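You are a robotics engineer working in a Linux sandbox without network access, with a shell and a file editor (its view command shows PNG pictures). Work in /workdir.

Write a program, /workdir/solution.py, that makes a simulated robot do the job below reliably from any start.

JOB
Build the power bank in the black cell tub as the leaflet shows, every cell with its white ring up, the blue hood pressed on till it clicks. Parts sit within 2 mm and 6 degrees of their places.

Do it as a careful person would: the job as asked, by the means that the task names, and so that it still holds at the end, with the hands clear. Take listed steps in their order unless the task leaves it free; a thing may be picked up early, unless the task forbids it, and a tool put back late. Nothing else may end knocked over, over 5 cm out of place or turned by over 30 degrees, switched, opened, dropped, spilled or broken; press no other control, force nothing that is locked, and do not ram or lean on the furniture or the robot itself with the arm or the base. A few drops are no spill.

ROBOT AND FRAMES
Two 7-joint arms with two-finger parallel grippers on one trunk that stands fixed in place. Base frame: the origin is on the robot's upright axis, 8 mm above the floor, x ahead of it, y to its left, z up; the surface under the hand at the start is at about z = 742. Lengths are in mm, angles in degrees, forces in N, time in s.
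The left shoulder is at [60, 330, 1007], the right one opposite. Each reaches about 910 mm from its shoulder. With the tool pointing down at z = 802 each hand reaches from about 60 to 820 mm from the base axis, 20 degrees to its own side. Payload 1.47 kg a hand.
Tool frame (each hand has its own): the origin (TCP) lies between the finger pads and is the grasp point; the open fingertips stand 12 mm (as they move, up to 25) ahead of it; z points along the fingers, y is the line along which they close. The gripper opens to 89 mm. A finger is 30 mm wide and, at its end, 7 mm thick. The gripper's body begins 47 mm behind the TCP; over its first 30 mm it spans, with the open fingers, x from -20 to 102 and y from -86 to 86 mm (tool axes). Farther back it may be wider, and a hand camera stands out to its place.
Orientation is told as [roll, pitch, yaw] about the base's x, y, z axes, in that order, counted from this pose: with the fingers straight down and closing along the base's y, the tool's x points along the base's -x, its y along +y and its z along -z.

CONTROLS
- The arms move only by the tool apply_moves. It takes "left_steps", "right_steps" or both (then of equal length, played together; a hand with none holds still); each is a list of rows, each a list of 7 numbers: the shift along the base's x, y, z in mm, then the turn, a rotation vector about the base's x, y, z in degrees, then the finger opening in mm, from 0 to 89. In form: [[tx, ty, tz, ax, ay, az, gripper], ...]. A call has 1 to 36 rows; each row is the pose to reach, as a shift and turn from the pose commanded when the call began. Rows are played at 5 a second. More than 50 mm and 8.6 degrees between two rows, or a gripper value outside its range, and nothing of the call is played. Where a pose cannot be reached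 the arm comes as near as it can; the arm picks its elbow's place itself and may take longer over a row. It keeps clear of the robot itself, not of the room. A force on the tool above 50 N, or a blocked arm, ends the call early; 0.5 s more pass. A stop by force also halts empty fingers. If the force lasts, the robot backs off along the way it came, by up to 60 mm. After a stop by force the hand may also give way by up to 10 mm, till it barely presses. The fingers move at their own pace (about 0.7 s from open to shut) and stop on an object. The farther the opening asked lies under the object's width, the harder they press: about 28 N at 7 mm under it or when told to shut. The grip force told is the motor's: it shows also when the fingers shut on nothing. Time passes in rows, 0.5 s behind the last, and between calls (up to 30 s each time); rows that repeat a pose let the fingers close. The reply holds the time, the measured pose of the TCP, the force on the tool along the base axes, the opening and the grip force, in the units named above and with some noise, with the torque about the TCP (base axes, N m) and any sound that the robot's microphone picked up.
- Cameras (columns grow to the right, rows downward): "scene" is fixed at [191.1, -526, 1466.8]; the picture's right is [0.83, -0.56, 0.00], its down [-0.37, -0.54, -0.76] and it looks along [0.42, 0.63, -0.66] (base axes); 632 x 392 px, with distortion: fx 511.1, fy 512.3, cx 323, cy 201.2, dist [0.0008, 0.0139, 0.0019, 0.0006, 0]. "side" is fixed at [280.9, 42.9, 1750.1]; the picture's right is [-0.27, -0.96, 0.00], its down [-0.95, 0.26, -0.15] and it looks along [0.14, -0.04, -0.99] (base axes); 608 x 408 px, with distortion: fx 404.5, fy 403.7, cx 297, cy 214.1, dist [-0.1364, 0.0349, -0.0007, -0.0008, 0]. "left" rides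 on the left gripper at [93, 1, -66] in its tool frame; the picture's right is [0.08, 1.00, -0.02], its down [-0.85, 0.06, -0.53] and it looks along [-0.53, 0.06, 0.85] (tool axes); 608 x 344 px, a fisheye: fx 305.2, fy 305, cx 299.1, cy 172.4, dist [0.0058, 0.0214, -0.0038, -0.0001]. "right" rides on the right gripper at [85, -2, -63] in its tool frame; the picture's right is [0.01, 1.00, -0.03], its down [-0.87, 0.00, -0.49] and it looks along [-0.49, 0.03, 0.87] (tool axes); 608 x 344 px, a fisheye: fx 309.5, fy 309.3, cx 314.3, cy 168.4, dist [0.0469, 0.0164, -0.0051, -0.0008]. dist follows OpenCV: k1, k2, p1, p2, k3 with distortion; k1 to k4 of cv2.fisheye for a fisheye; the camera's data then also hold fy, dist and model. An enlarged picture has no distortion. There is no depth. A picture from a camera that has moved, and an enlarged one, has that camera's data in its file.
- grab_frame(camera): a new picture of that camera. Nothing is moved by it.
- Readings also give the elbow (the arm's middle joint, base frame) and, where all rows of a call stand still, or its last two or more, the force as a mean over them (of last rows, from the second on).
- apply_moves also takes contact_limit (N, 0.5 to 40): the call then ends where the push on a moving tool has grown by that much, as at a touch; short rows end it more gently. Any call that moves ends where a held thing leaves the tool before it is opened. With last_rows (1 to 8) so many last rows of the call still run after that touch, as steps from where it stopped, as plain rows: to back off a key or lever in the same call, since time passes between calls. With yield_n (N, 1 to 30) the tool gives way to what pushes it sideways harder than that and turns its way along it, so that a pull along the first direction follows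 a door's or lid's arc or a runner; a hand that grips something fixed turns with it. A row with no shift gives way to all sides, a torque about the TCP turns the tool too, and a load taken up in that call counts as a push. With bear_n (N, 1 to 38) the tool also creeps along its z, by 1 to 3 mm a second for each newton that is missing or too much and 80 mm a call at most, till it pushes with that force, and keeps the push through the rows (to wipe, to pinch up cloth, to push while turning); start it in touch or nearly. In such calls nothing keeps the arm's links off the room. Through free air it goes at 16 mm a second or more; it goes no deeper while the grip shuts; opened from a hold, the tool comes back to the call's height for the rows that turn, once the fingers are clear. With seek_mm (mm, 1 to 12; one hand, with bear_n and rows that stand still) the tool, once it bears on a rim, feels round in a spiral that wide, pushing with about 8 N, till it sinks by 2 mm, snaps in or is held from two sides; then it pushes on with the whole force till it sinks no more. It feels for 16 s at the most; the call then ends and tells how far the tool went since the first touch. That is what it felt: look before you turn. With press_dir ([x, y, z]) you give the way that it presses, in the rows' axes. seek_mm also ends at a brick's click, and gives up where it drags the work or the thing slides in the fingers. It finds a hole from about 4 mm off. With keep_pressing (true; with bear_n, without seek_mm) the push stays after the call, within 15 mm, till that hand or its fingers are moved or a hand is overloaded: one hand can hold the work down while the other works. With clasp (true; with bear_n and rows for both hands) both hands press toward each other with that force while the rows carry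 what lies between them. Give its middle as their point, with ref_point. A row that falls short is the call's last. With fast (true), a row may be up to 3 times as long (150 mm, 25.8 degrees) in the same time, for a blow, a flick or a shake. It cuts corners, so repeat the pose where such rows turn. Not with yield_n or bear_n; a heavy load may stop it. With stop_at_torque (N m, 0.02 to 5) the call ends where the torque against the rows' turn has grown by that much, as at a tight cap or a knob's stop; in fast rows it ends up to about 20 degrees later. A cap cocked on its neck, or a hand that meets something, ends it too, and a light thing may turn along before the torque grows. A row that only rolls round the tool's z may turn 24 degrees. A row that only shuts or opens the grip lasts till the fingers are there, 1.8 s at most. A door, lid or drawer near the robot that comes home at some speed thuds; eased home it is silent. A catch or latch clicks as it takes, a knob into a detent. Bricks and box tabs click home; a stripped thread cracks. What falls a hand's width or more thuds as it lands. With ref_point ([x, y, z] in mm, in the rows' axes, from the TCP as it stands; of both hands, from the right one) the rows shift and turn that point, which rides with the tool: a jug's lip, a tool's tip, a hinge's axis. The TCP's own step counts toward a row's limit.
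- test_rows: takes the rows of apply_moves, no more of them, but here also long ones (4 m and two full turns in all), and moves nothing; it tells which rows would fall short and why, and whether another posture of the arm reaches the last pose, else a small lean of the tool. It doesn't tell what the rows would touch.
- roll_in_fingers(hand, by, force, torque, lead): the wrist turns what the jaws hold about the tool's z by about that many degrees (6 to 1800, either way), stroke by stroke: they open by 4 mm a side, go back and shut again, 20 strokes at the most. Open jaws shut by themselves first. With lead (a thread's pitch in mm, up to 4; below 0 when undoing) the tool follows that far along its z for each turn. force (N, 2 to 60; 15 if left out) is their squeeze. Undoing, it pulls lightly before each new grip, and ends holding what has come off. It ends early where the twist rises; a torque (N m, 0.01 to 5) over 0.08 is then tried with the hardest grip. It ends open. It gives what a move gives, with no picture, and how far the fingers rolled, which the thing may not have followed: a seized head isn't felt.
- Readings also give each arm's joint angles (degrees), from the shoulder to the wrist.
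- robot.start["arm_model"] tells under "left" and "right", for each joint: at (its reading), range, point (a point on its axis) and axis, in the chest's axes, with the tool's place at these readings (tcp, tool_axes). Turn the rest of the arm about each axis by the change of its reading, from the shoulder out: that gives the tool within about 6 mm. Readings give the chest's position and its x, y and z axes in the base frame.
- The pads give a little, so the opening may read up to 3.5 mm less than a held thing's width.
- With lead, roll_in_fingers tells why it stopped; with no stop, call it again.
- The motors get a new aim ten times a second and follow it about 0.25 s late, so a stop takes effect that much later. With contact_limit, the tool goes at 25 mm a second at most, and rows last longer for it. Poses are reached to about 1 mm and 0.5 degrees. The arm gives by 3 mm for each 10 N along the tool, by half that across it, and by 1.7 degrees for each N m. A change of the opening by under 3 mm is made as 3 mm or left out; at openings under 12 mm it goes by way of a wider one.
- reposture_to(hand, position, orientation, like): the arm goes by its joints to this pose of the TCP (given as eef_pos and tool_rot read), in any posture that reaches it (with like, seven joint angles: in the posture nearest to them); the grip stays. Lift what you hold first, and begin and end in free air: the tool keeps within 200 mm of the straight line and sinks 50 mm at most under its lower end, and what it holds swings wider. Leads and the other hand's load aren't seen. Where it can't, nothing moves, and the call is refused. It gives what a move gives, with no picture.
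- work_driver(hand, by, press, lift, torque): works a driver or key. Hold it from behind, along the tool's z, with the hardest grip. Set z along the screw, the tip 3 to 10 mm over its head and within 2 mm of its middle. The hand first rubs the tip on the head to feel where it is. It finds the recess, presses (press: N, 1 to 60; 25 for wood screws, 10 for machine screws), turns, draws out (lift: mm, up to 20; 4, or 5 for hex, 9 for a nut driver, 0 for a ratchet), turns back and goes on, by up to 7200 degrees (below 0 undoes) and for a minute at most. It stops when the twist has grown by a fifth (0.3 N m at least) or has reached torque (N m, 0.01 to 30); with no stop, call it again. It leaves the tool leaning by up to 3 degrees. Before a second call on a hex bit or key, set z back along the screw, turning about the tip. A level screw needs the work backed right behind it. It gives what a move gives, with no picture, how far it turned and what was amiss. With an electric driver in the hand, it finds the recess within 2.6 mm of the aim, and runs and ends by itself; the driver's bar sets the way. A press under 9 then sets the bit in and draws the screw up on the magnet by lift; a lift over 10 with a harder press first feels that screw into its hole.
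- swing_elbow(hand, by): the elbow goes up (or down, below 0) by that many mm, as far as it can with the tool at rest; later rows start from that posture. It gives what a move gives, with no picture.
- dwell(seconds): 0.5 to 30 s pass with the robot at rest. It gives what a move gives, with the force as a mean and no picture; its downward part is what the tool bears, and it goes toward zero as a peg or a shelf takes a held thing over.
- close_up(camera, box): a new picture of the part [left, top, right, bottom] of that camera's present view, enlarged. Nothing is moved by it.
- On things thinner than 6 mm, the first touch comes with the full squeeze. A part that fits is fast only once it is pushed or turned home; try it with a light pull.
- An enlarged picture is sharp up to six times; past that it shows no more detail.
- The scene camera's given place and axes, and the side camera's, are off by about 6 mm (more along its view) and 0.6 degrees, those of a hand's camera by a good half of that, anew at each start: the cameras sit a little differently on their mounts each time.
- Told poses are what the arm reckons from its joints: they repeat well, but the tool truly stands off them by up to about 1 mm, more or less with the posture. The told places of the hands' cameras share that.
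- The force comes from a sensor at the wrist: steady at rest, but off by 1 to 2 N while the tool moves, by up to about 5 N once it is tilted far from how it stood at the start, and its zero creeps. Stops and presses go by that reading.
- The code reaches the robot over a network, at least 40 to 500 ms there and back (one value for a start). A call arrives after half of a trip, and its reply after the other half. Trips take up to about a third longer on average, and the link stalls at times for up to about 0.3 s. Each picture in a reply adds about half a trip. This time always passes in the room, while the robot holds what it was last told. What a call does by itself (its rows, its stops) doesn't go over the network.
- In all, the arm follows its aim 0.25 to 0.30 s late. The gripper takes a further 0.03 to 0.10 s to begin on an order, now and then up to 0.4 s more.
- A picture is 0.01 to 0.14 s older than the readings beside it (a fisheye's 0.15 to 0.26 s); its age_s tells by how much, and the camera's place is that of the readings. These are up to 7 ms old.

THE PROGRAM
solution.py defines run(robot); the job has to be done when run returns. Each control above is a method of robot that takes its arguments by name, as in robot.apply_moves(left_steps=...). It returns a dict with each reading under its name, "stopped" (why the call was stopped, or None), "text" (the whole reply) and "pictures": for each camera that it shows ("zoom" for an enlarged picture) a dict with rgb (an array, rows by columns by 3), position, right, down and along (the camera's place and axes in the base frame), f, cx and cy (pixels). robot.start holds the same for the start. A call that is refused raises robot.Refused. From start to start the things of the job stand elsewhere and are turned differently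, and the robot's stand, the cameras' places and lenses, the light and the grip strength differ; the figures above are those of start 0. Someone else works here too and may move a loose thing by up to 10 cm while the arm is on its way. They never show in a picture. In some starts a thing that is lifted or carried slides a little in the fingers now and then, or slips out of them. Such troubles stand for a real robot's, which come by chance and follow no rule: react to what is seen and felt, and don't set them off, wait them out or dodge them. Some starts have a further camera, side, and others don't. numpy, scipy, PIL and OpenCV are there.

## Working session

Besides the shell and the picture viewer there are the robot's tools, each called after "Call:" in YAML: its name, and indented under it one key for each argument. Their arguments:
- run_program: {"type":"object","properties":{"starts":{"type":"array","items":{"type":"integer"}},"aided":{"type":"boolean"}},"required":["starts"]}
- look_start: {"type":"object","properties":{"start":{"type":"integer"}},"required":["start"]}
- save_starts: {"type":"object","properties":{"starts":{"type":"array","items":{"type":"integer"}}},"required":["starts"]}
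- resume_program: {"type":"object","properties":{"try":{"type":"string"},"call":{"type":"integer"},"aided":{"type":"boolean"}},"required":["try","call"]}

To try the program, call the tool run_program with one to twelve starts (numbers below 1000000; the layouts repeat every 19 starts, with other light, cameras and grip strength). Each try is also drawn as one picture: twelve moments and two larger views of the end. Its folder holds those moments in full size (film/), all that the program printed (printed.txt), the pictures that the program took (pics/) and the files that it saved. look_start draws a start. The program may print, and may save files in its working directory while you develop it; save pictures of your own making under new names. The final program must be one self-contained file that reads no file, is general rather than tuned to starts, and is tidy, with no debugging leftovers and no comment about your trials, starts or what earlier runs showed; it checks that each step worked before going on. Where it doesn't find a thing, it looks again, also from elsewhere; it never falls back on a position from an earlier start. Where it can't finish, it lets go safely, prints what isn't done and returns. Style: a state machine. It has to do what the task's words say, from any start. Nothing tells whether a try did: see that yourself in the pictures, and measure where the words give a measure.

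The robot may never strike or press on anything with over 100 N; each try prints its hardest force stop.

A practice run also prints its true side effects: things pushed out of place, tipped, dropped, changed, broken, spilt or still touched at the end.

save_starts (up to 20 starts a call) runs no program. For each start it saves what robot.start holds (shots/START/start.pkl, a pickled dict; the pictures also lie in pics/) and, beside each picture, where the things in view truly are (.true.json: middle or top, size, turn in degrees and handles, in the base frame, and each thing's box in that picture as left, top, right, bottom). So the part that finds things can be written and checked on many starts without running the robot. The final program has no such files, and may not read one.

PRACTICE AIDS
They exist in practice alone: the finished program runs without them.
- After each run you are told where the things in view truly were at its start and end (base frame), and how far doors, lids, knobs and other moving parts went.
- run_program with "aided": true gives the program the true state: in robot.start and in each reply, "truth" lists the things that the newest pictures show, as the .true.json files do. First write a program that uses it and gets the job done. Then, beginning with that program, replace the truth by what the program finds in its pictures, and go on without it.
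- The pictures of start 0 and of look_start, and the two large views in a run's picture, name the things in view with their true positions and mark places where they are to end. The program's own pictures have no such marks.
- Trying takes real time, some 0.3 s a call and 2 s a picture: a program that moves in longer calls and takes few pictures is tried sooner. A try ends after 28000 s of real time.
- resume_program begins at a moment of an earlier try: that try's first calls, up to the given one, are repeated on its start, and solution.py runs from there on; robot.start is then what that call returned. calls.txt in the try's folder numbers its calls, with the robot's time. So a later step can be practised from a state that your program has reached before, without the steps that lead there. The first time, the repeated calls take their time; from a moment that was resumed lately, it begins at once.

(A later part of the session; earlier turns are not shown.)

Call:
run_program:
  starts: [25,26,27,29,30,31]
  aided: true

```text
start 25: the program ran to its end; ended at 1299 s after 814 calls; force stops 0; side effects: none; picture: runs/032_start25/film.png
truly, at the start (base frame, mm): black cell tub middle [386.0, -47.0, 756.0], turned 22.0 degrees; green round cell middle [489.0, 51.0, 778.0], turned 169.0 degrees; green round cell middle [471.0, 9.0, 779.0], turned -57.0 degrees; green round cell middle [531.0, 33.0, 778.0], turned -90.0 degrees; green round cell middle [513.0, -9.0, 778.0], turned 143.0 degrees; green round cell middle [573.0, 15.0, 778.0], turned -49.0 degrees; green round cell middle [555.0, -27.0, 778.0], turned -17.0 degrees; white contact frame middle [496.0, -159.0, 752.0], turned 106.0 degrees; power board middle [552.0, -153.0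, 760.0], turned 101.0 degrees; charge gauge middle [599.0, -125.0, 759.0], turned -84.0 degrees; orange push button middle [603.0, -173.0, 761.0], turned -102.0 degrees; blue hood middle [625.0, 117.0, 765.0], turned 126.0 degrees; grey cell rack middle [522.0, 12.0, 751.0], turned -113.0 degrees; grey board rest middle [547.0, -154.0, 748.0], turned -84.0 degrees
truly, at the end (base frame, mm): black cell tub middle [387.0, -48.0, 756.0], turned 22.0 degrees; green round cell middle [402.0, -31.0, 776.0], turned 101.0 degrees; green round cell middle [365.0, -46.0, 776.0], turned -147.0 degrees; green round cell middle [373.0, -64.0, 776.0], turned -158.0 degrees; green round cell middle [384.0, -39.0, 776.0], turned 48.0 degrees; green round cell middle [391.0, -57.0, 776.0], turned -56.0 degrees; green round cell middle [409.0, -50.0, 776.0], turned 151.0 degrees; white contact frame middle [387.0, -48.0, 806.0], turned -158.0 degrees; power board middle [387.0, -47.0, 814.0], turned 22.0 degrees; charge gauge middle [381.0, -58.0, 814.0], turned 22.0 degrees; orange push button middle [403.0, -48.0, 816.0], turned 16.0 degrees; blue hood middle [387.0, -48.0, 785.0], turned 22.0 degrees
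Setback: the cell slipped out of the fingers
Setback: the gauge slipped out of the fingers
Setback: the button slipped out of the fingers
Setback: stopped in row 36 (left hand): the arm was blocked; the commanded pose is now the measured one
Setback: the hood lies another way round
The power bank is built.

start 26: the program ran to its end; ended at 1655 s after 922 calls; force stops 0; side effects: none; picture: runs/032_start26/film.png
truly, at the start (base frame, mm): black cell tub middle [369.0, 118.0, 769.0], turned 128.0 degrees; green round cell middle [495.0, 140.0, 791.0], turned 87.0 degrees; green round cell middle [472.0, 101.0, 791.0], turned -77.0 degrees; green round cell middle [534.0, 117.0, 791.0], turned 45.0 degrees; green round cell middle [511.0, 78.0, 791.0], turned -150.0 degrees; green round cell middle [572.0, 94.0, 791.0], turned 173.0 degrees; green round cell middle [549.0, 55.0, 791.0], turned 168.0 degrees; white contact frame middle [407.0, -93.0, 764.0], turned -76.0 degrees; power board middle [471.0, -101.0, 772.0], turned -97.0 degrees; charge gauge middle [528.0, -84.0, 770.0], turned -97.0 degrees; orange push button middle [523.0, -132.0, 773.0], turned -130.0 degrees; blue hood middle [485.0, -226.0, 777.0], turned -64.0 degrees; grey board rest middle [464.0, -100.0, 761.0], turned -97.0 degrees; grey cell rack middle [522.0, 98.0, 764.0], turned -121.0 degrees; leaflet middle [784.0, 1.0, 889.0], turned -94.0 degrees
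truly, at the end (base frame, mm): black cell tub middle [370.0, 117.0, 769.0], turned 130.0 degrees; green round cell middle [362.0, 111.0, 788.0], turned 25.0 degrees; green round cell middle [375.0, 97.0, 788.0], turned -97.0 degrees; green round cell middle [389.0, 109.0, 788.0], turned 71.0 degrees; green round cell middle [350.0, 126.0, 788.0], turned -140.0 degrees; green round cell middle [365.0, 138.0, 788.0], turned -172.0 degrees; green round cell middle [377.0, 124.0, 788.0], turned 138.0 degrees; white contact frame middle [369.0, 117.0, 818.0], turned 130.0 degrees; power board middle [369.0, 117.0, 826.0], turned 130.0 degrees; charge gauge middle [381.0, 115.0, 826.0], turned -50.0 degrees; orange push button middle [365.0, 132.0, 828.0], turned -144.0 degrees; blue hood middle [370.0, 117.0, 797.0], turned 130.0 degrees
Setback: the cell slipped out of the fingers
Setback: the frame slipped out of the fingers
Setback: the board slipped out of the fingers
Setback: the board isn't where it was
Setback: the gauge slipped out of the fingers
Setback: the gauge slipped out of the fingers
Setback: the gauge slipped out of the fingers
Setback: the hood lies another way round
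The power bank is built.

start 27: the program ran to its end; ended at 1633 s after 839 calls; force stops 3, the hardest at 58 N; side effects: none; picture: runs/032_start27/film.png
truly, at the start (base frame, mm): black cell tub middle [387.0, 32.0, 762.0], turned -152.0 degrees; green round cell middle [319.0, 196.0, 784.0], turned 127.0 degrees; green round cell middle [327.0, 150.0, 784.0], turned 153.0 degrees; green round cell middle [365.0, 203.0, 784.0], turned 124.0 degrees; green round cell middle [372.0, 158.0, 784.0], turned -38.0 degrees; green round cell middle [410.0, 211.0, 784.0], turned 123.0 degrees; green round cell middle [417.0, 166.0, 784.0], turned -163.0 degrees; white contact frame middle [387.0, -133.0, 758.0], turned 140.0 degrees; power board middle [438.0, -96.0, 766.0], turned 167.0 degrees; charge gauge middle [448.0, -53.0, 765.0], turned -44.0 degrees; orange push button middle [485.0, -88.0, 767.0], turned 141.0 degrees; blue hood middle [504.0, 56.0, 771.0], turned -73.0 degrees; grey cell rack middle [368.0, 181.0, 757.0], turned -80.0 degrees; grey board rest middle [426.0, -111.0, 754.0], turned -44.0 degrees; leaflet middle [762.0, 53.0, 874.0], turned -96.0 degrees
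truly, at the end (base frame, mm): black cell tub middle [387.0, 33.0, 762.0], turned -153.0 degrees; green round cell middle [391.0, 24.0, 781.0], turned 40.0 degrees; green round cell middle [382.0, 42.0, 781.0], turned -10.0 degrees; green round cell middle [374.0, 16.0, 781.0], turned 60.0 degrees; green round cell middle [365.0, 33.0, 781.0], turned 175.0 degrees; green round cell middle [408.0, 33.0, 781.0], turned -3.0 degrees; green round cell middle [399.0, 51.0, 781.0], turned 37.0 degrees; white contact frame middle [387.0, 33.0, 812.0], turned -153.0 degrees; power board middle [387.0, 33.0, 820.0], turned 27.0 degrees; charge gauge middle [383.0, 22.0, 820.0], turned -153.0 degrees; orange push button middle [404.0, 34.0, 822.0], turned 137.0 degrees; blue hood middle [387.0, 33.0, 791.0], turned 27.0 degrees; grey parts rest middle [567.0, -528.0, 754.0], turned -91.0 degrees
Setback: the frame slipped out of the fingers
Setback: the gauge slipped out of the fingers
Setback: the button slipped out of the fingers
Setback: stopped in row 1 (left hand): the force on the tool passed its limit at 50 N (the readings are from after the stop); the commanded pose is now the measured one
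Setback: stopped in row 2 (right hand): the force on the tool passed its limit at 58 N (the readings are from after the stop); the commanded pose is now the measured one
Setback: stopped in row 2 (left hand): the force on the tool passed its limit at 50 N (the readings are from after the stop); the commanded pose is now the measured one
The power bank is built.

start 29: the program ran to its end; ended at 1141 s after 732 calls; force stops 0; side effects: none; picture: runs/032_start29/film.png
truly, at the start (base frame, mm): black cell tub middle [317.0, -236.0, 763.0], turned -29.0 degrees; green round cell middle [429.0, 87.0, 786.0], turned -90.0 degrees; green round cell middle [441.0, 42.0, 786.0], turned 76.0 degrees; green round cell middle [474.0, 98.0, 786.0], turned -56.0 degrees; green round cell middle [485.0, 54.0, 786.0], turned 171.0 degrees; green round cell middle [518.0, 110.0, 786.0], turned 122.0 degrees; green round cell middle [530.0, 66.0, 786.0], turned -154.0 degrees; white contact frame middle [307.0, -110.0, 760.0], turned 93.0 degrees; power board middle [372.0, -79.0, 768.0], turned 108.0 degrees; charge gauge middle [418.0, -40.0, 766.0], turned -72.0 degrees; orange push button middle [432.0, -86.0, 769.0], turned -46.0 degrees; blue hood middle [329.0, 91.0, 772.0], turned -36.0 degrees; grey board rest middle [366.0, -81.0, 756.0], turned -72.0 degrees; grey cell rack middle [480.0, 76.0, 759.0], turned -75.0 degrees; leaflet middle [698.0, -9.0, 873.0], turned -93.0 degrees
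truly, at the end (base frame, mm): black cell tub middle [318.0, -240.0, 763.0], turned -29.0 degrees; green round cell middle [296.0, -239.0, 783.0], turned -26.0 degrees; green round cell middle [330.0, -258.0, 783.0], turned 118.0 degrees; green round cell middle [323.0, -231.0, 783.0], turned 5.0 degrees; green round cell middle [313.0, -248.0, 783.0], turned -152.0 degrees; green round cell middle [305.0, -222.0, 783.0], turned -157.0 degrees; green round cell middle [340.0, -240.0, 783.0], turned -37.0 degrees; white contact frame middle [318.0, -240.0, 814.0], turned -29.0 degrees; power board middle [318.0, -240.0, 822.0], turned 151.0 degrees; charge gauge middle [330.0, -238.0, 822.0], turned 151.0 degrees; orange push button middle [308.0, -227.0, 824.0], turned 73.0 degrees; blue hood middle [318.0, -240.0, 792.0], turned 151.0 degrees
Setback: the board slipped out of the fingers
Setback: the gauge slipped out of the fingers
Setback: the button slipped out of the fingers
Setback: the button lies another way round
Setback: the button lies another way round
The power bank is built.

start 30: the program ran to its end; ended at 1211 s after 720 calls; force stops 1, the hardest at 50 N; side effects: none; picture: runs/032_start30/film.png
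truly, at the start (base frame, mm): black cell tub middle [555.0, -168.0, 773.0], turned 167.0 degrees; green round cell middle [340.0, 142.0, 795.0], turned 2.0 degrees; green round cell middle [331.0, 98.0, 795.0], turned 40.0 degrees; green round cell middle [367.0, 115.0, 795.0], turned -39.0 degrees; green round cell middle [375.0, 88.0, 795.0], turned -37.0 degrees; green round cell middle [428.0, 123.0, 795.0], turned -171.0 degrees; green round cell middle [419.0, 78.0, 795.0], turned -75.0 degrees; white contact frame middle [386.0, -41.0, 769.0], turned 54.0 degrees; power board middle [448.0, -51.0, 776.0], turned -113.0 degrees; charge gauge middle [505.0, -47.0, 775.0], turned -113.0 degrees; orange push button middle [484.0, -96.0, 777.0], turned 119.0 degrees; blue hood middle [618.0, -38.0, 781.0], turned 179.0 degrees; grey cell rack middle [379.0, 110.0, 768.0], turned -102.0 degrees; grey board rest middle [442.0, -49.0, 765.0], turned -113.0 degrees
truly, at the end (base frame, mm): black cell tub middle [557.0, -167.0, 772.0], turned 168.0 degrees; green round cell middle [540.0, -154.0, 792.0], turned 21.0 degrees; green round cell middle [559.0, -158.0, 792.0], turned 15.0 degrees; green round cell middle [578.0, -162.0, 792.0], turned -25.0 degrees; green round cell middle [555.0, -177.0, 792.0], turned -46.0 degrees; green round cell middle [536.0, -172.0, 792.0], turned -120.0 degrees; green round cell middle [574.0, -181.0, 792.0], turned -59.0 degrees; white contact frame middle [557.0, -168.0, 822.0], turned -12.0 degrees; power board middle [557.0, -168.0, 830.0], turned 168.0 degrees; charge gauge middle [568.0, -162.0, 830.0], turned -12.0 degrees; orange push button middle [544.0, -158.0, 832.0], turned -85.0 degrees; blue hood middle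 [557.0, -167.0, 801.0], turned 168.0 degrees
Setback: the frame slipped out of the fingers
Setback: the button slipped out of the fingers
Setback: stopped in row 2 (right hand): the force on the tool passed its limit at 50 N (the readings are from after the stop); the commanded pose is now the measured one
Setback: the hood slipped out of the fingers
The power bank is built.

start 31: the program ran to its end; ended at 997 s after 649 calls; force stops 0; side effects: none; picture: runs/032_start31/film.png
truly, at the start (base frame, mm): black cell tub middle [533.0, 137.0, 757.0], turned -150.0 degrees; green round cell middle [359.0, 46.0, 779.0], turned 25.0 degrees; green round cell middle [380.0, 8.0, 779.0], turned -9.0 degrees; green round cell middle [398.0, 68.0, 779.0], turned 168.0 degrees; green round cell middle [419.0, 29.0, 779.0], turned 108.0 degrees; green round cell middle [437.0, 90.0, 779.0], turned 32.0 degrees; green round cell middle [458.0, 51.0, 779.0], turned -44.0 degrees; white contact frame middle [357.0, -101.0, 754.0], turned 74.0 degrees; power board middle [415.0, -127.0, 763.0], turned -113.0 degrees; charge gauge middle [469.0, -124.0, 761.0], turned -113.0 degrees; orange push button middle [450.0, -170.0, 763.0], turned -102.0 degrees; blue hood middle [663.0, 176.0, 766.0], turned 41.0 degrees; grey board rest middle [409.0, -125.0, 750.0], turned -113.0 degrees; grey cell rack middle [408.0, 49.0, 753.0], turned -61.0 degrees
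truly, at the end (base frame, mm): black cell tub middle [533.0, 137.0, 757.0], turned -149.0 degrees; green round cell middle [555.0, 139.0, 776.0], turned -131.0 degrees; green round cell middle [538.0, 129.0, 776.0], turned 2.0 degrees; green round cell middle [545.0, 155.0, 776.0], turned 130.0 degrees; green round cell middle [522.0, 119.0, 776.0], turned 20.0 degrees; green round cell middle [512.0, 135.0, 776.0], turned -3.0 degrees; green round cell middle [529.0, 145.0, 776.0], turned -140.0 degrees; white contact frame middle [534.0, 137.0, 806.0], turned 31.0 degrees; power board middle [533.0, 137.0, 814.0], turned 31.0 degrees; charge gauge middle [529.0, 126.0, 814.0], turned -149.0 degrees; orange push button middle [549.0, 139.0, 816.0], turned -139.0 degrees; blue hood middle [533.0, 137.0, 785.0], turned 31.0 degrees
Setback: the cell slipped out of the fingers
Setback: the frame slipped out of the fingers
Setback: the button slipped out of the fingers
The power bank is built.
```

```bash
cd /workdir; python rs.py 032; grep -h SHORT runs/032*/log.txt | sed 's/(1 is at the shoulder)//; s/  */ /g' | cut -c1-270| head -4
```

```text
start25 ce-0.8 ce-2.0 ce-0.2 ce+0.7 DROP <cell slipped out> ce+0.1 t90 down t90 down ce-0.2 ~0.3 fr-0.4 ~0.3 bo+0.7 DROP <gauge slipped ou> t90 down t90 down ~0.4 ga+0.2 DROP <button slipped o> t90 down <stopped in row 3> down ~0.4 bu-0.4 t90 down SLID t90 <hood lies anothe> down SLID ho-1.2 snap | The power bank is built.
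start26 + ce+0.1 <cell slipped out> + ce+0.3 ce+0.8 <cell slipped out> ce-1.2 ce-0.1 + ce+0.2 DROP <frame slipped ou> ~0.9 fr+0.4 DROP <board slipped ou> t17 PINCH down <board isn't wher> ~0.3 bo-0.6 DROP <gauge slipped ou> t180 PINCH down t180 down <gauge slipped ou> t90 down <gauge slipped ou> t90 down ~0.5 ga+0.4 ~0.2 bu+0.4 t90 <hood lies anothe> down + ho+0.0 snap | The power bank is built.
start27 ce-0.1 ce-0.4 ce+0.4 ce+0.1 ce+0.5 ce-0.5 DROP <frame slipped ou> down SLID down ~0.0 fr+0.2 ~0.5 bo-0.4 DROP <gauge slipped ou> t90 PINCH down SLID t90 down ~0.5 ga-0.0 DROP <button slipped o> t90 PINCH <stopped in row 1> PINCH <stopped in row 2> PINCH <stopped in row 2> PINCH down t90 down ~0.3 bu+0.1(1.3) t90 down t90 down ho+0.3 snap | The power bank is built.
start29 ce-0.5 + ce+0.1 ce-0.0 ce+1.3 ce+0.8 ce+0.7 ~0.7 fr+0.3 DROP <board slipped ou> t163 down t163 down ~0.4 bo-0.7 DROP <gauge slipped ou> ~0.4 ga-0.4(1.3) DROP <button slipped o> t90 PINCH <button lies anot> PINCH <button lies anot> down ~0.2 bu-0.5 t90 down ho-0.6 snap | The power bank is built.
start30 ce+0.2 ce+0.6 ce-0.2 ce-0.2 ++ ce-0.3 ce-0.6 DROP <frame slipped ou> t166 down ++ ~0.6 fr+0.2 ~0.2 bo+0.4 ~0.3 ga+0.8 DROP <button slipped o> t90 down <stopped in row 2> ~0.4 bu-0.6 t90 down DROP <hood slipped out> t90 down ho-0.1 snap | The power bank is built.
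start31 ce-1.5 ce-0.4 ce+0.4 ce-0.8 DROP <cell slipped out> ce-0.5 t90 down ce-0.8 DROP <frame slipped ou> ~0.0 fr+0.2 ~0.4 bo+0.6(1.2) ~0.5 ga+0.1 DROP <button slipped o> ~0.8 bu+0.1(1.5) t90 down t90 down + ho-0.6 snap | The power bank is built.
```

```bash
cd /workdir && ls && wc -l src/* && cat mk.sh && cat lg2.sh
```

```text
a.py
b.py
cal1.py
cal8.pkl
dbg.py
dims.py
dims2.py
dims3.py
ed.py
ev_survey.py
lg.sh
lg2.sh
mk.sh
mont.py
off.py
old
ortho.py
pics
rs.py
runs
shots
sl.py
solution.py
src
start0
summ.py
t_drop.py
t_plan.py
t_prop.py
t_q.py
t_reach.py
t_survey.py
t_under.py
xlib.py
zs.py
  106 src/10_geometry.py
  104 src/20_shapes.py
  315 src/30_vision.py
  241 src/40_arm.py
  429 src/50_bench.py
  225 src/60_plan.py
  407 src/70_build.py
 1827 total
#!/bin/sh
cd /workdir; if [ "$1" = final ]; then cat src/*.py > solution.py; else cat src/*.py dbg.py $1 > solution.py; fi; python -c "import solution"
#!/bin/sh
# lg2.sh run pattern before after [nth]
n=$(grep -n "$2" runs/$1/log.txt | sed -n "${5:-1}p" | cut -d: -f1)
sed -n "$((n>$3 ? n-$3 : 1)),$((n+$4))p" runs/$1/log.txt | grep -v "^CHOOSE\|^PLAN" | sed 's/  */ /g; s/; the commanded pose now lies.*//; s/ cpu=.*//; s/\[ /[/g; s/ \]/]/g; s/stopped in row/STOP/; s/(the readings.*//' | cut -c1-${W:-150}
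```

```bash
cd /workdir && cat src/70_build*
```

```text
# ---------------------------------------------------------------- the state machine

State = enum.Enum("State", "SURVEY PLAN EXAMINE APPROACH GRASP ALIGN INSERT ADJUST SET_DOWN CHECK PRESS "
                           "AUDIT SEARCH RECOVER FINISH GIVE_UP DONE")


class Builder:
    def __init__(self, robot):
        self.bench = Bench(robot)
        self.done, self.views, self.stops, self.reason = [], [], [], ""
        self.setbacks = self.jams = self.regrips = self.relapses = 0
        self.step = self.planner = self.bank = self.part = self.move = self.hold = self.goal = None

    @property
    def remaining(self):
        return [step for step in STEPS if step not in self.done]

    @property
    def arm(self):
        return self.bench.working

    @property
    def free_to_look(self):
        return [self.arm] if self.arm.holding else self.bench.ready

    def run(self):
        state = State.SURVEY
        while state is not State.DONE:
            try:
                state = getattr(self, state.name.lower())()
            except Slipped:
                self.part.pose = self.arm.tool @ self.hold
                self.part.forget()
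                state = self.setback(f"the {self.part.kind} slipped out of the fingers", State.RECOVER)
            except Blocked as trouble:
                state = self.setback(str(trouble), State.RECOVER)
            except Stuck as trouble:
                state, self.reason = State.GIVE_UP, str(trouble)

    def setback(self, reason, state, weight=1):
        print("Setback:", reason)
        self.setbacks, self.reason = self.setbacks + weight, reason
        return state if self.setbacks < 14 else State.GIVE_UP

    def fumble(self, reason):
        self.part.examined, self.part.fumbles = False, self.part.fumbles + 1
        return self.setback(reason, State.RECOVER)

    def lose(self, thing):
        thing.forget()
        return self.setback(f"the {thing.kind} isn't where it was", State.AUDIT)

    # ------------------------------------------------------------ looking

    def clear_above(self, tool, margin=8):
        """The tool pose, raised till the hand and its load keep that far from everything."""
        arm = self.arm
        obstacles = self.bench.obstacles()
        for _ in range(30):
            load = self.part.shape.boxes(tool @ self.hold) if arm.holding else []
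            if box_gaps(arm.boxes(tool, arm.opening) + load, obstacles).min() > margin:
                break
            tool = shifted(tool, 4 * Z)
        return tool

    def go(self, target):
        """Takes the hand to the target: straight if that is near, else over the tops of all things."""
        arm = self.arm
        if length((target - arm.aim)[:2, 3]) < 75 and length(turn_vector(target @ inverse(arm.aim))) < 15:
            height = max(target[2, 3], arm.aim[2, 3])
            arm.line(*(shifted(p, Z * (height - p[2, 3])) for p in (arm.aim, target)), target, stride=25, settle=3)
        else:
            hanging = max(p[2, 3] - apply(p @ self.hold, self.part.shape.corners)[:, 2].min()
                          for p in between(arm.aim, target, 1000)) if arm.holding else 0
            arm.travel(target, self.bench.table + 100 + max(hanging, 35))

    def measure(self, shape, place, tool, blinds, order=(1, 0), field=0):
        """Looks at a shape from two places near the tool pose, which moves with it."""
        relative, self.views, places = inverse(place) @ tool, [], []
        aside = np.clip(self.arm.mount[0, 3] - 10 - apply(inverse(relative), shape.corners)[:, 0].max(), 25, 55)
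        for far in order:
            self.go(self.clear_above(self.arm.within_reach(place @ relative @ pose([-aside * far, 0, -14 - 46 * far]))))
            self.views.append(self.arm.close_up(apply(place, shape.middle), max(shape.size + 24, field)))
            fit = locate(self.views[-1].behind(blinds), shape, place, 12)
            if fit.score < 0.3 or fit.seen < 25:
                return NO_FIT
            place = fit.pose
            places.append(place)
        return from_two_sides([view.behind(blinds) for view in self.views], shape, places)

    def stray(self):
        """How far the last views show the part off its seat, going by the parts right beneath it."""
        part, bank, guides = self.part, self.bank, self.step.guides
        near, far = (view.behind(part.shape.blinds(part.pose) + bank.blinds_for(guides)) for view in self.views)
        base = locate(far, bank.shape_of(guides), bank.pose, 7)
        if base.score > FAIR_FIT:
            base = fit_pose([near, far], bank.shape_of(guides), base.pose, LEVEL, (1.0, 0.5))
        if base.score < GOOD_FIT:
            return 0.0
        return length(part.middle - apply(base.pose @ inverse(bank.pose) @ bank.seat(self.step), part.shape.middle))

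    def measure_hold(self):
        """Updates how the part sits in the fingers, between which it may have slid or turned."""
        arm, shape = self.arm, self.part.shape
        arm.load = []
        view = arm.close_up(apply(arm.tool @ self.hold, shape.middle), shape.size + 20)
        place, axes = view.tool @ self.hold, view.tool[:3, :3]
        fit = fit_pose([view], shape, place, (0.4, 0.5, 0.3, 0.5, 1.0, 1.0), axes=axes)
        starts = [view.tool @ pose([x, 0, z], turn(Y * a)) @ self.hold
                  for x, z in ((0, 0), (3, 3), (-3, -3)) for a in (0, -8, 8)]
        slid = best_fit(fit_pose([view], shape, place, (3, 0.5, 3, 0.5, 10, 1.0), (4.0, 2.0, 1.0, 0.5), axes, start)
                        for start in starts)
        fit = slid if slid.score > fit.score + 0.15 else fit
        if fit.score > FAIR_FIT:
            self.hold = inverse(view.tool) @ fit.pose
        arm.load = shape.blinds(self.hold)

    def count_cells(self, view):
        """Brings the list of done steps in line with the rings that the view shows in the tub; tells if it changed."""
        bench, before = self.bench, self.done
        for step in STEPS[:len(POCKETS)] if len(self.done) <= len(POCKETS) else ():
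            top = self.bank.seat(step) @ pose(Z * CELL_LENGTH * bench.scale)
            fit = fit_pose([view], bench.shape("ring"), top, FLAT)
            missing = [thing for thing in bench.lost if thing.kind == "cell"]
            if fit.hidden < 0.4 and fit.score < 0.35 and step in self.done:
                self.take_back(step)
            elif fit.hidden < 0.4 and fit.score > 0.85 and step not in self.done and missing:
                self.count_in(step, missing[0])
        return self.done != before

    # ------------------------------------------------------------ keeping track

    def count_in(self, step, part):
        self.bench.things.remove(part)
        self.done = [other for other in STEPS if other in (*self.done, step)]
        self.bank.fill(self.done)

    def take_back(self, step):
        self.bench.things.append(self.seated(step))
        self.bench.things[-1].forget()
        self.done = [other for other in self.done if other != step]
        self.bank.fill(self.done)
        self.relapses += 1
        if self.relapses > 12:
            raise Stuck("the parts don't stay in the bank")

    def seated(self, step):
        return Thing(step.kind, self.bench.shape(step.kind), self.bank.seat(step))

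    def tick_off(self):
        self.count_in(self.step, self.part)
        self.setbacks = self.jams = self.regrips = 0
        return State.PLAN

    # ------------------------------------------------------------ handling

    def next_move(self, part, by_table=False):
        if part.held and self.move.grip.rough:
            return self.move
        if not part.held and abs(part.pose[2, 2]) < 0.9:
            part.pose = turned_like(part.kind, part.pose, pose(axes=ON_RIGHT))
        seat = shifted(self.bank.seat(self.step), Z * self.step.release)
        return self.planner.plan(part, seat, 0.5 * self.setbacks, self.move.grip if part.held else None, by_table)

    def let_go(self):
        arm, part = self.arm, self.part
        if arm.force[2] > 2:
            arm.back_off(0.3 * arm.force[2] - 0.3)
        part.pose, part.held = arm.tool @ self.hold, False
        arm.holding, arm.load = False, []
        arm.grip(narrow_opening(self.move.grip.width))
        arm.line(self.clear_above(shifted(arm.aim, 8 * Z)), stride=8)

    # ------------------------------------------------------------ the states

    def survey(self):
        bench = self.bench
        bench.survey()
        tub = next(thing for thing in bench.things if thing.kind == "tub")
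        front = min((tub.pose @ spin for spin in spins("tub")), key=lambda p: p[0, 1])
        self.bank = bench.things[bench.things.index(tub)] = Bank(front, bench.scale, bench.table)
        self.planner = Planner(bench)
        return State.PLAN

    def plan(self):
        """Chooses the part for the next step, the hand and the grip."""
        if not self.remaining:
            return State.FINISH
        if self.arm.holding:
            due = self.part.kind == self.remaining[0].kind
            self.step = self.remaining[0] if due else self.step
            self.move = self.next_move(self.part, self.jams > 1 or not due) or self.move._replace(end=self.move.start, final=False)
            return State.ALIGN if self.move.final else State.SET_DOWN
        self.step = self.remaining[0]
        alike = sorted((thing for thing in self.bench.others() if thing.kind == self.step.kind),
                       key=lambda thing: length((thing.middle - self.bank.middle)[:2]))
        if not alike:
            return self.setback(f"the {self.step.kind} wasn't found", State.AUDIT, weight=7)
        in_the_way = length((alike[0].middle - self.bank.middle)[:2]) < 50
        ways = (True, False) if alike[0].fumbles % 3 == 2 else (False, True)
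        for rough, self.part in itertools.product(ways, alike[:1] if in_the_way else alike):
            if not self.part.examined:
                return State.EXAMINE
            move = self.planner.clearing(self.part, 0.3 * self.setbacks) if rough else self.next_move(self.part)
            if move:
                self.move, self.part.pose, self.jams = move, move.start, 0
                self.bench.use(move.grip.arm)
                return State.APPROACH
        self.part.examined = False
        return self.setback(f"no hand can get at the {self.step.kind}", State.AUDIT, weight=4)

    def examine(self):
        return State.PLAN if self.bench.examine(self.part) else self.lose(self.part)

    def approach(self):
        part, grip = self.part, self.move.grip
        self.arm.opening = wide_opening(grip.width)
        fit = self.measure(part.shape, part.pose, part.pose @ grip.tool, self.bench.blinds(part))
        if fit.score < FAIR_FIT or length(apply(fit.pose, part.shape.middle) - part.middle) > 16:
            return self.lose(part)
        planned = part.pose
        part.pose = levelled(part.shape, turned_like(part.kind, by_its_ends(self.views, part, fit).pose, planned))
        if length(turn_vector(part.pose @ inverse(planned))) > 20:
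            return self.setback(f"the {part.kind} lies another way round", State.PLAN)
        return State.GRASP

    def grasp(self):
        arm, part, grip = self.arm, self.part, self.move.grip
        tool = part.pose @ grip.tool
        self.go(self.clear_above(shifted(tool, 12 * Z), 3))
        if arm.line(shifted(tool, 4 * Z), shifted(tool, 2 * Z), tool, stride=4, settle=1, contact_limit=4) \
                and arm.tool[2, 3] - tool[2, 3] > 1.5:
            return self.fumble(f"the fingers met something on their way to the {part.kind}")
        self.hold = inverse(arm.tool) @ part.pose
        self.hold[1, 3] = inverse(grip.tool)[1, 3]
        least, most = (1.5, OPEN) if grip.rough else (grip.width - 4, grip.width + 2.5)
        arm.grip(least - 4)
        if not least < arm.width < most:
            return self.fumble(f"the fingers didn't get the {part.kind}")
        part.fumbles = 0
        arm.holding, arm.load, part.held = least - 0.5, part.shape.blinds(self.hold), True
        arm.line(shifted(tool, 25 * Z), stride=8)
        return State.ALIGN if self.move.final else State.SET_DOWN

    def align(self):
        bank, step = self.bank, self.step
        spin = min(spins(step.kind), key=lambda spin: length(turn_vector(bank.seat(step) @ spin @ inverse(self.move.end))))
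        tool = shifted(bank.seat(step) @ spin @ inverse(self.hold), Z * step.entry * self.bench.scale)
        guide = bank.shape_of(step.guides)
        fit = self.measure(guide, bank.pose, tool, self.bench.blinds(bank) + bank.blinds_for(step.guides))
        if fit.score < FAIR_FIT:
            return self.lose(bank)
        place = levelled(guide, fit.pose, within=30)
        sight = apply(place, guide.middle) - self.views[-1].eye
        bank.pose = shifted(place, sight / sight[2] * (bank.level - place[2, 3]) * (1 - 0.85 * fit.score ** 2))
        bank.level = bank.pose[2, 3]
        if self.count_cells(self.views[0].behind(self.bench.blinds(bank))):
            return self.setback("the tub holds other cells than it should", State.PLAN)
        self.measure_hold()
        self.goal, self.stops, self.arm.heard = bank.seat(step) @ spin, [], ""
        return State.INSERT

    def insert(self):
        """Lowers the part into its seat, and lets go if it has gone deep enough."""
        arm, step = self.arm, self.step
        x, y, push = PROBES[len(self.stops)]
        seated, entry = self.goal @ inverse(self.hold) @ pose([x, y, 0]), step.entry * self.bench.scale
        clear, floor = [entry, *self.stops][-1] + 2.5, step.release or -1.2
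        arm.line(shifted(seated, Z * (arm.aim[2, 3] - seated[2, 3])), stride=5)
        for height, stride in [(clear, 4), (max(clear - 7, floor), 0.8)] + [(floor, 2)] * bool(clear - 7 > floor):
            if arm.line(shifted(seated, Z * height), stride=stride, settle=2, contact_limit=push):
                break
        self.stops.append(arm.tool[2, 3] - seated[2, 3])
        if self.stops[-1] < np.clip(max(self.stops) - 0.6 * entry, step.slack, step.slack + 1):
            self.let_go()
            return State.CHECK
        if len(self.stops) < len(PROBES):
            return State.ADJUST
        arm.back_off(entry + 16 - min(self.stops[-1], entry))
        self.jams += 1
        return self.setback(f"the {step.kind} didn't go in", State.AUDIT)

    def adjust(self):
        """Lifts the stopped part a little and sights its seat again, at the height at which the rim was felt."""
        arm, bank, step = self.arm, self.bank, self.step
        arm.back_off(3.5 + 0.3 * max(arm.force[2], 0))
        felt = max(self.stops) - step.entry * self.bench.scale
        guide, guess = bank.shape_of(step.guides), shifted(bank.pose, Z * felt * (abs(felt) < 2.5))
        view = arm.close_up(apply(guess, guide.middle), guide.size + 20)
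        fit = fit_pose([view.behind(self.bench.blinds(bank) + bank.blinds_for(step.guides))], guide, guess, FLAT)
        if fit.score > GOOD_FIT and fit.seen > 50:
            place = shifted(fit.pose, Z * (bank.pose[2, 3] - fit.pose[2, 3]))
            self.goal, bank.pose = place @ inverse(bank.pose) @ self.goal, place
        if len(self.stops) % 3 == 0:
            self.measure_hold()
        return State.INSERT

    def set_down(self):
        arm = self.arm
        self.go(shifted(self.move.end @ inverse(self.hold), 20 * Z))
        self.measure_hold()
        tool = self.move.end @ inverse(self.hold)
        if not arm.line(shifted(tool, 4 * Z), stride=4, settle=2, contact_limit=5):
            arm.line(shifted(tool, -3 * Z), stride=0.8, contact_limit=3)
        self.let_go()
        self.part.examined = False
        self.regrips += 1
        if self.regrips > 10:
            raise Stuck(f"the {self.part.kind} can't be turned upright")
        return State.PLAN

    def check(self):
        part = self.part
        fit = self.measure(part.shape, self.goal, self.goal @ inverse(self.hold), self.bench.blinds(part), (0, 1), 85)
        if fit.score < FAIR_FIT:
            return self.lose(part)
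        part.pose = turned_like(part.kind, by_its_ends(self.views, part, fit).pose, self.goal)
        off = part.middle - apply(self.goal, part.shape.middle)
        if length(off[:2]) < 7 and length(turn_vector(part.pose @ inverse(self.goal))) < 6:
            if part.kind == "hood" or part.kind == "cell" and off[2] > 2:
                return State.PRESS
            if part.kind == "cell" or off[2] < 3 and self.stray() < self.step.slack:
                return self.tick_off()
        part.examined = False
        return self.setback(f"the {part.kind} doesn't sit in its place", State.PLAN)

    def press(self):
        """Pushes on the part's top with shut fingers, giving way sideways, till it clicks or goes no deeper."""
        arm, part = self.arm, self.part
        tool = min((pose(part.top + Z * tip_reach(0), self.bank.pose[:3, :3] @ turn(Z * yaw) @ DOWN) for yaw in (90, -90)),
                   key=arm.strain)
        arm.opening = 0.0
        self.go(shifted(tool, 20 * Z))
        free = arm.force
        arm.line(shifted(tool, -3 * Z), stride=2, contact_limit=4)
        for _ in range(24):
            push = arm.force - free
            if push[2] > (15 if "snap" in arm.heard else 41):
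                break
            arm.aim = arm.tool
            arm.play([shifted(arm.aim, [0.12 * push[0], 0.12 * push[1], -2.0 if push[2] < 34 else -1.0])] * 2)
        proud = arm.tool[2, 3] - tip_reach(0) - self.goal[2, 3] - part.shape.height
        arm.back_off(45)
        if proud < (2.0 if part.kind == "cell" or "snap" in arm.heard else -0.3):
            return self.tick_off()
        self.jams += 1
        return self.setback(f"the {part.kind} didn't go home", State.CHECK if self.jams < 2 else State.PLAN)

    def audit(self):
        """Looks at the bank from above, and takes back the steps whose parts have been knocked off it."""
        bench, bank = self.bench, self.bank
        if bank.pose is None:
            bench.find(self.free_to_look)
        if bank.pose is None:
            raise Stuck("the tub wasn't found")
        view = bench.overlook(bank, self.free_to_look)
        guess, kinds = shifted(bank.pose, Z * (bank.level - bank.pose[2, 3])), ("tub", "cell", "frame", "board")
        fit = best_fit(locate(view, bank.shape_of(kinds[:count]), levelled(bank.shape, guess, 30), 20, FLAT) for count in (1, 2, 3, 4))
        if fit.score < FAIR_FIT:
            return self.lose(bank)
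        bank.pose = fit.pose
        for step in self.done[:len(POCKETS) - 1:-1]:
            if bench.gone(self.seated(step), bank):
                self.take_back(step)
            elif step.kind == "board":
                break
        self.count_cells(view)
        return State.SEARCH

    def search(self):
        self.bench.review(self.free_to_look)
        return State.PLAN

    def recover(self):
        """Takes the push off the hand, opens it if it is empty, and lifts it clear."""
        arm = self.arm
        if arm:
            if length(arm.force) > 8:
                arm.back_off(0.3 * length(arm.force))
            if self.move and not arm.holding:
                arm.grip(wide_opening(self.move.grip.width))
            arm.back_off(max(10, self.bench.table + 160 - arm.aim[2, 3]))
        if not self.bank:
            return State.SURVEY
        return State.AUDIT if self.bench.lost else State.PLAN

    def finish(self):
        self.bench.park(self.arm)
        print("The power bank is built.")
        return State.DONE

    def give_up(self):
        with contextlib.suppress(Blocked, Slipped, Stuck):
            if self.part and self.part.held:
                self.move = self.move._replace(end=self.move.start)
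                self.set_down()
        with contextlib.suppress(Blocked, Slipped):
            if self.arm:
                self.bench.park(self.arm)
        print("Not done:", ", ".join(step.kind for step in self.remaining), "-", self.reason)
        return State.DONE


def run(robot):
    Builder(robot).run()
```

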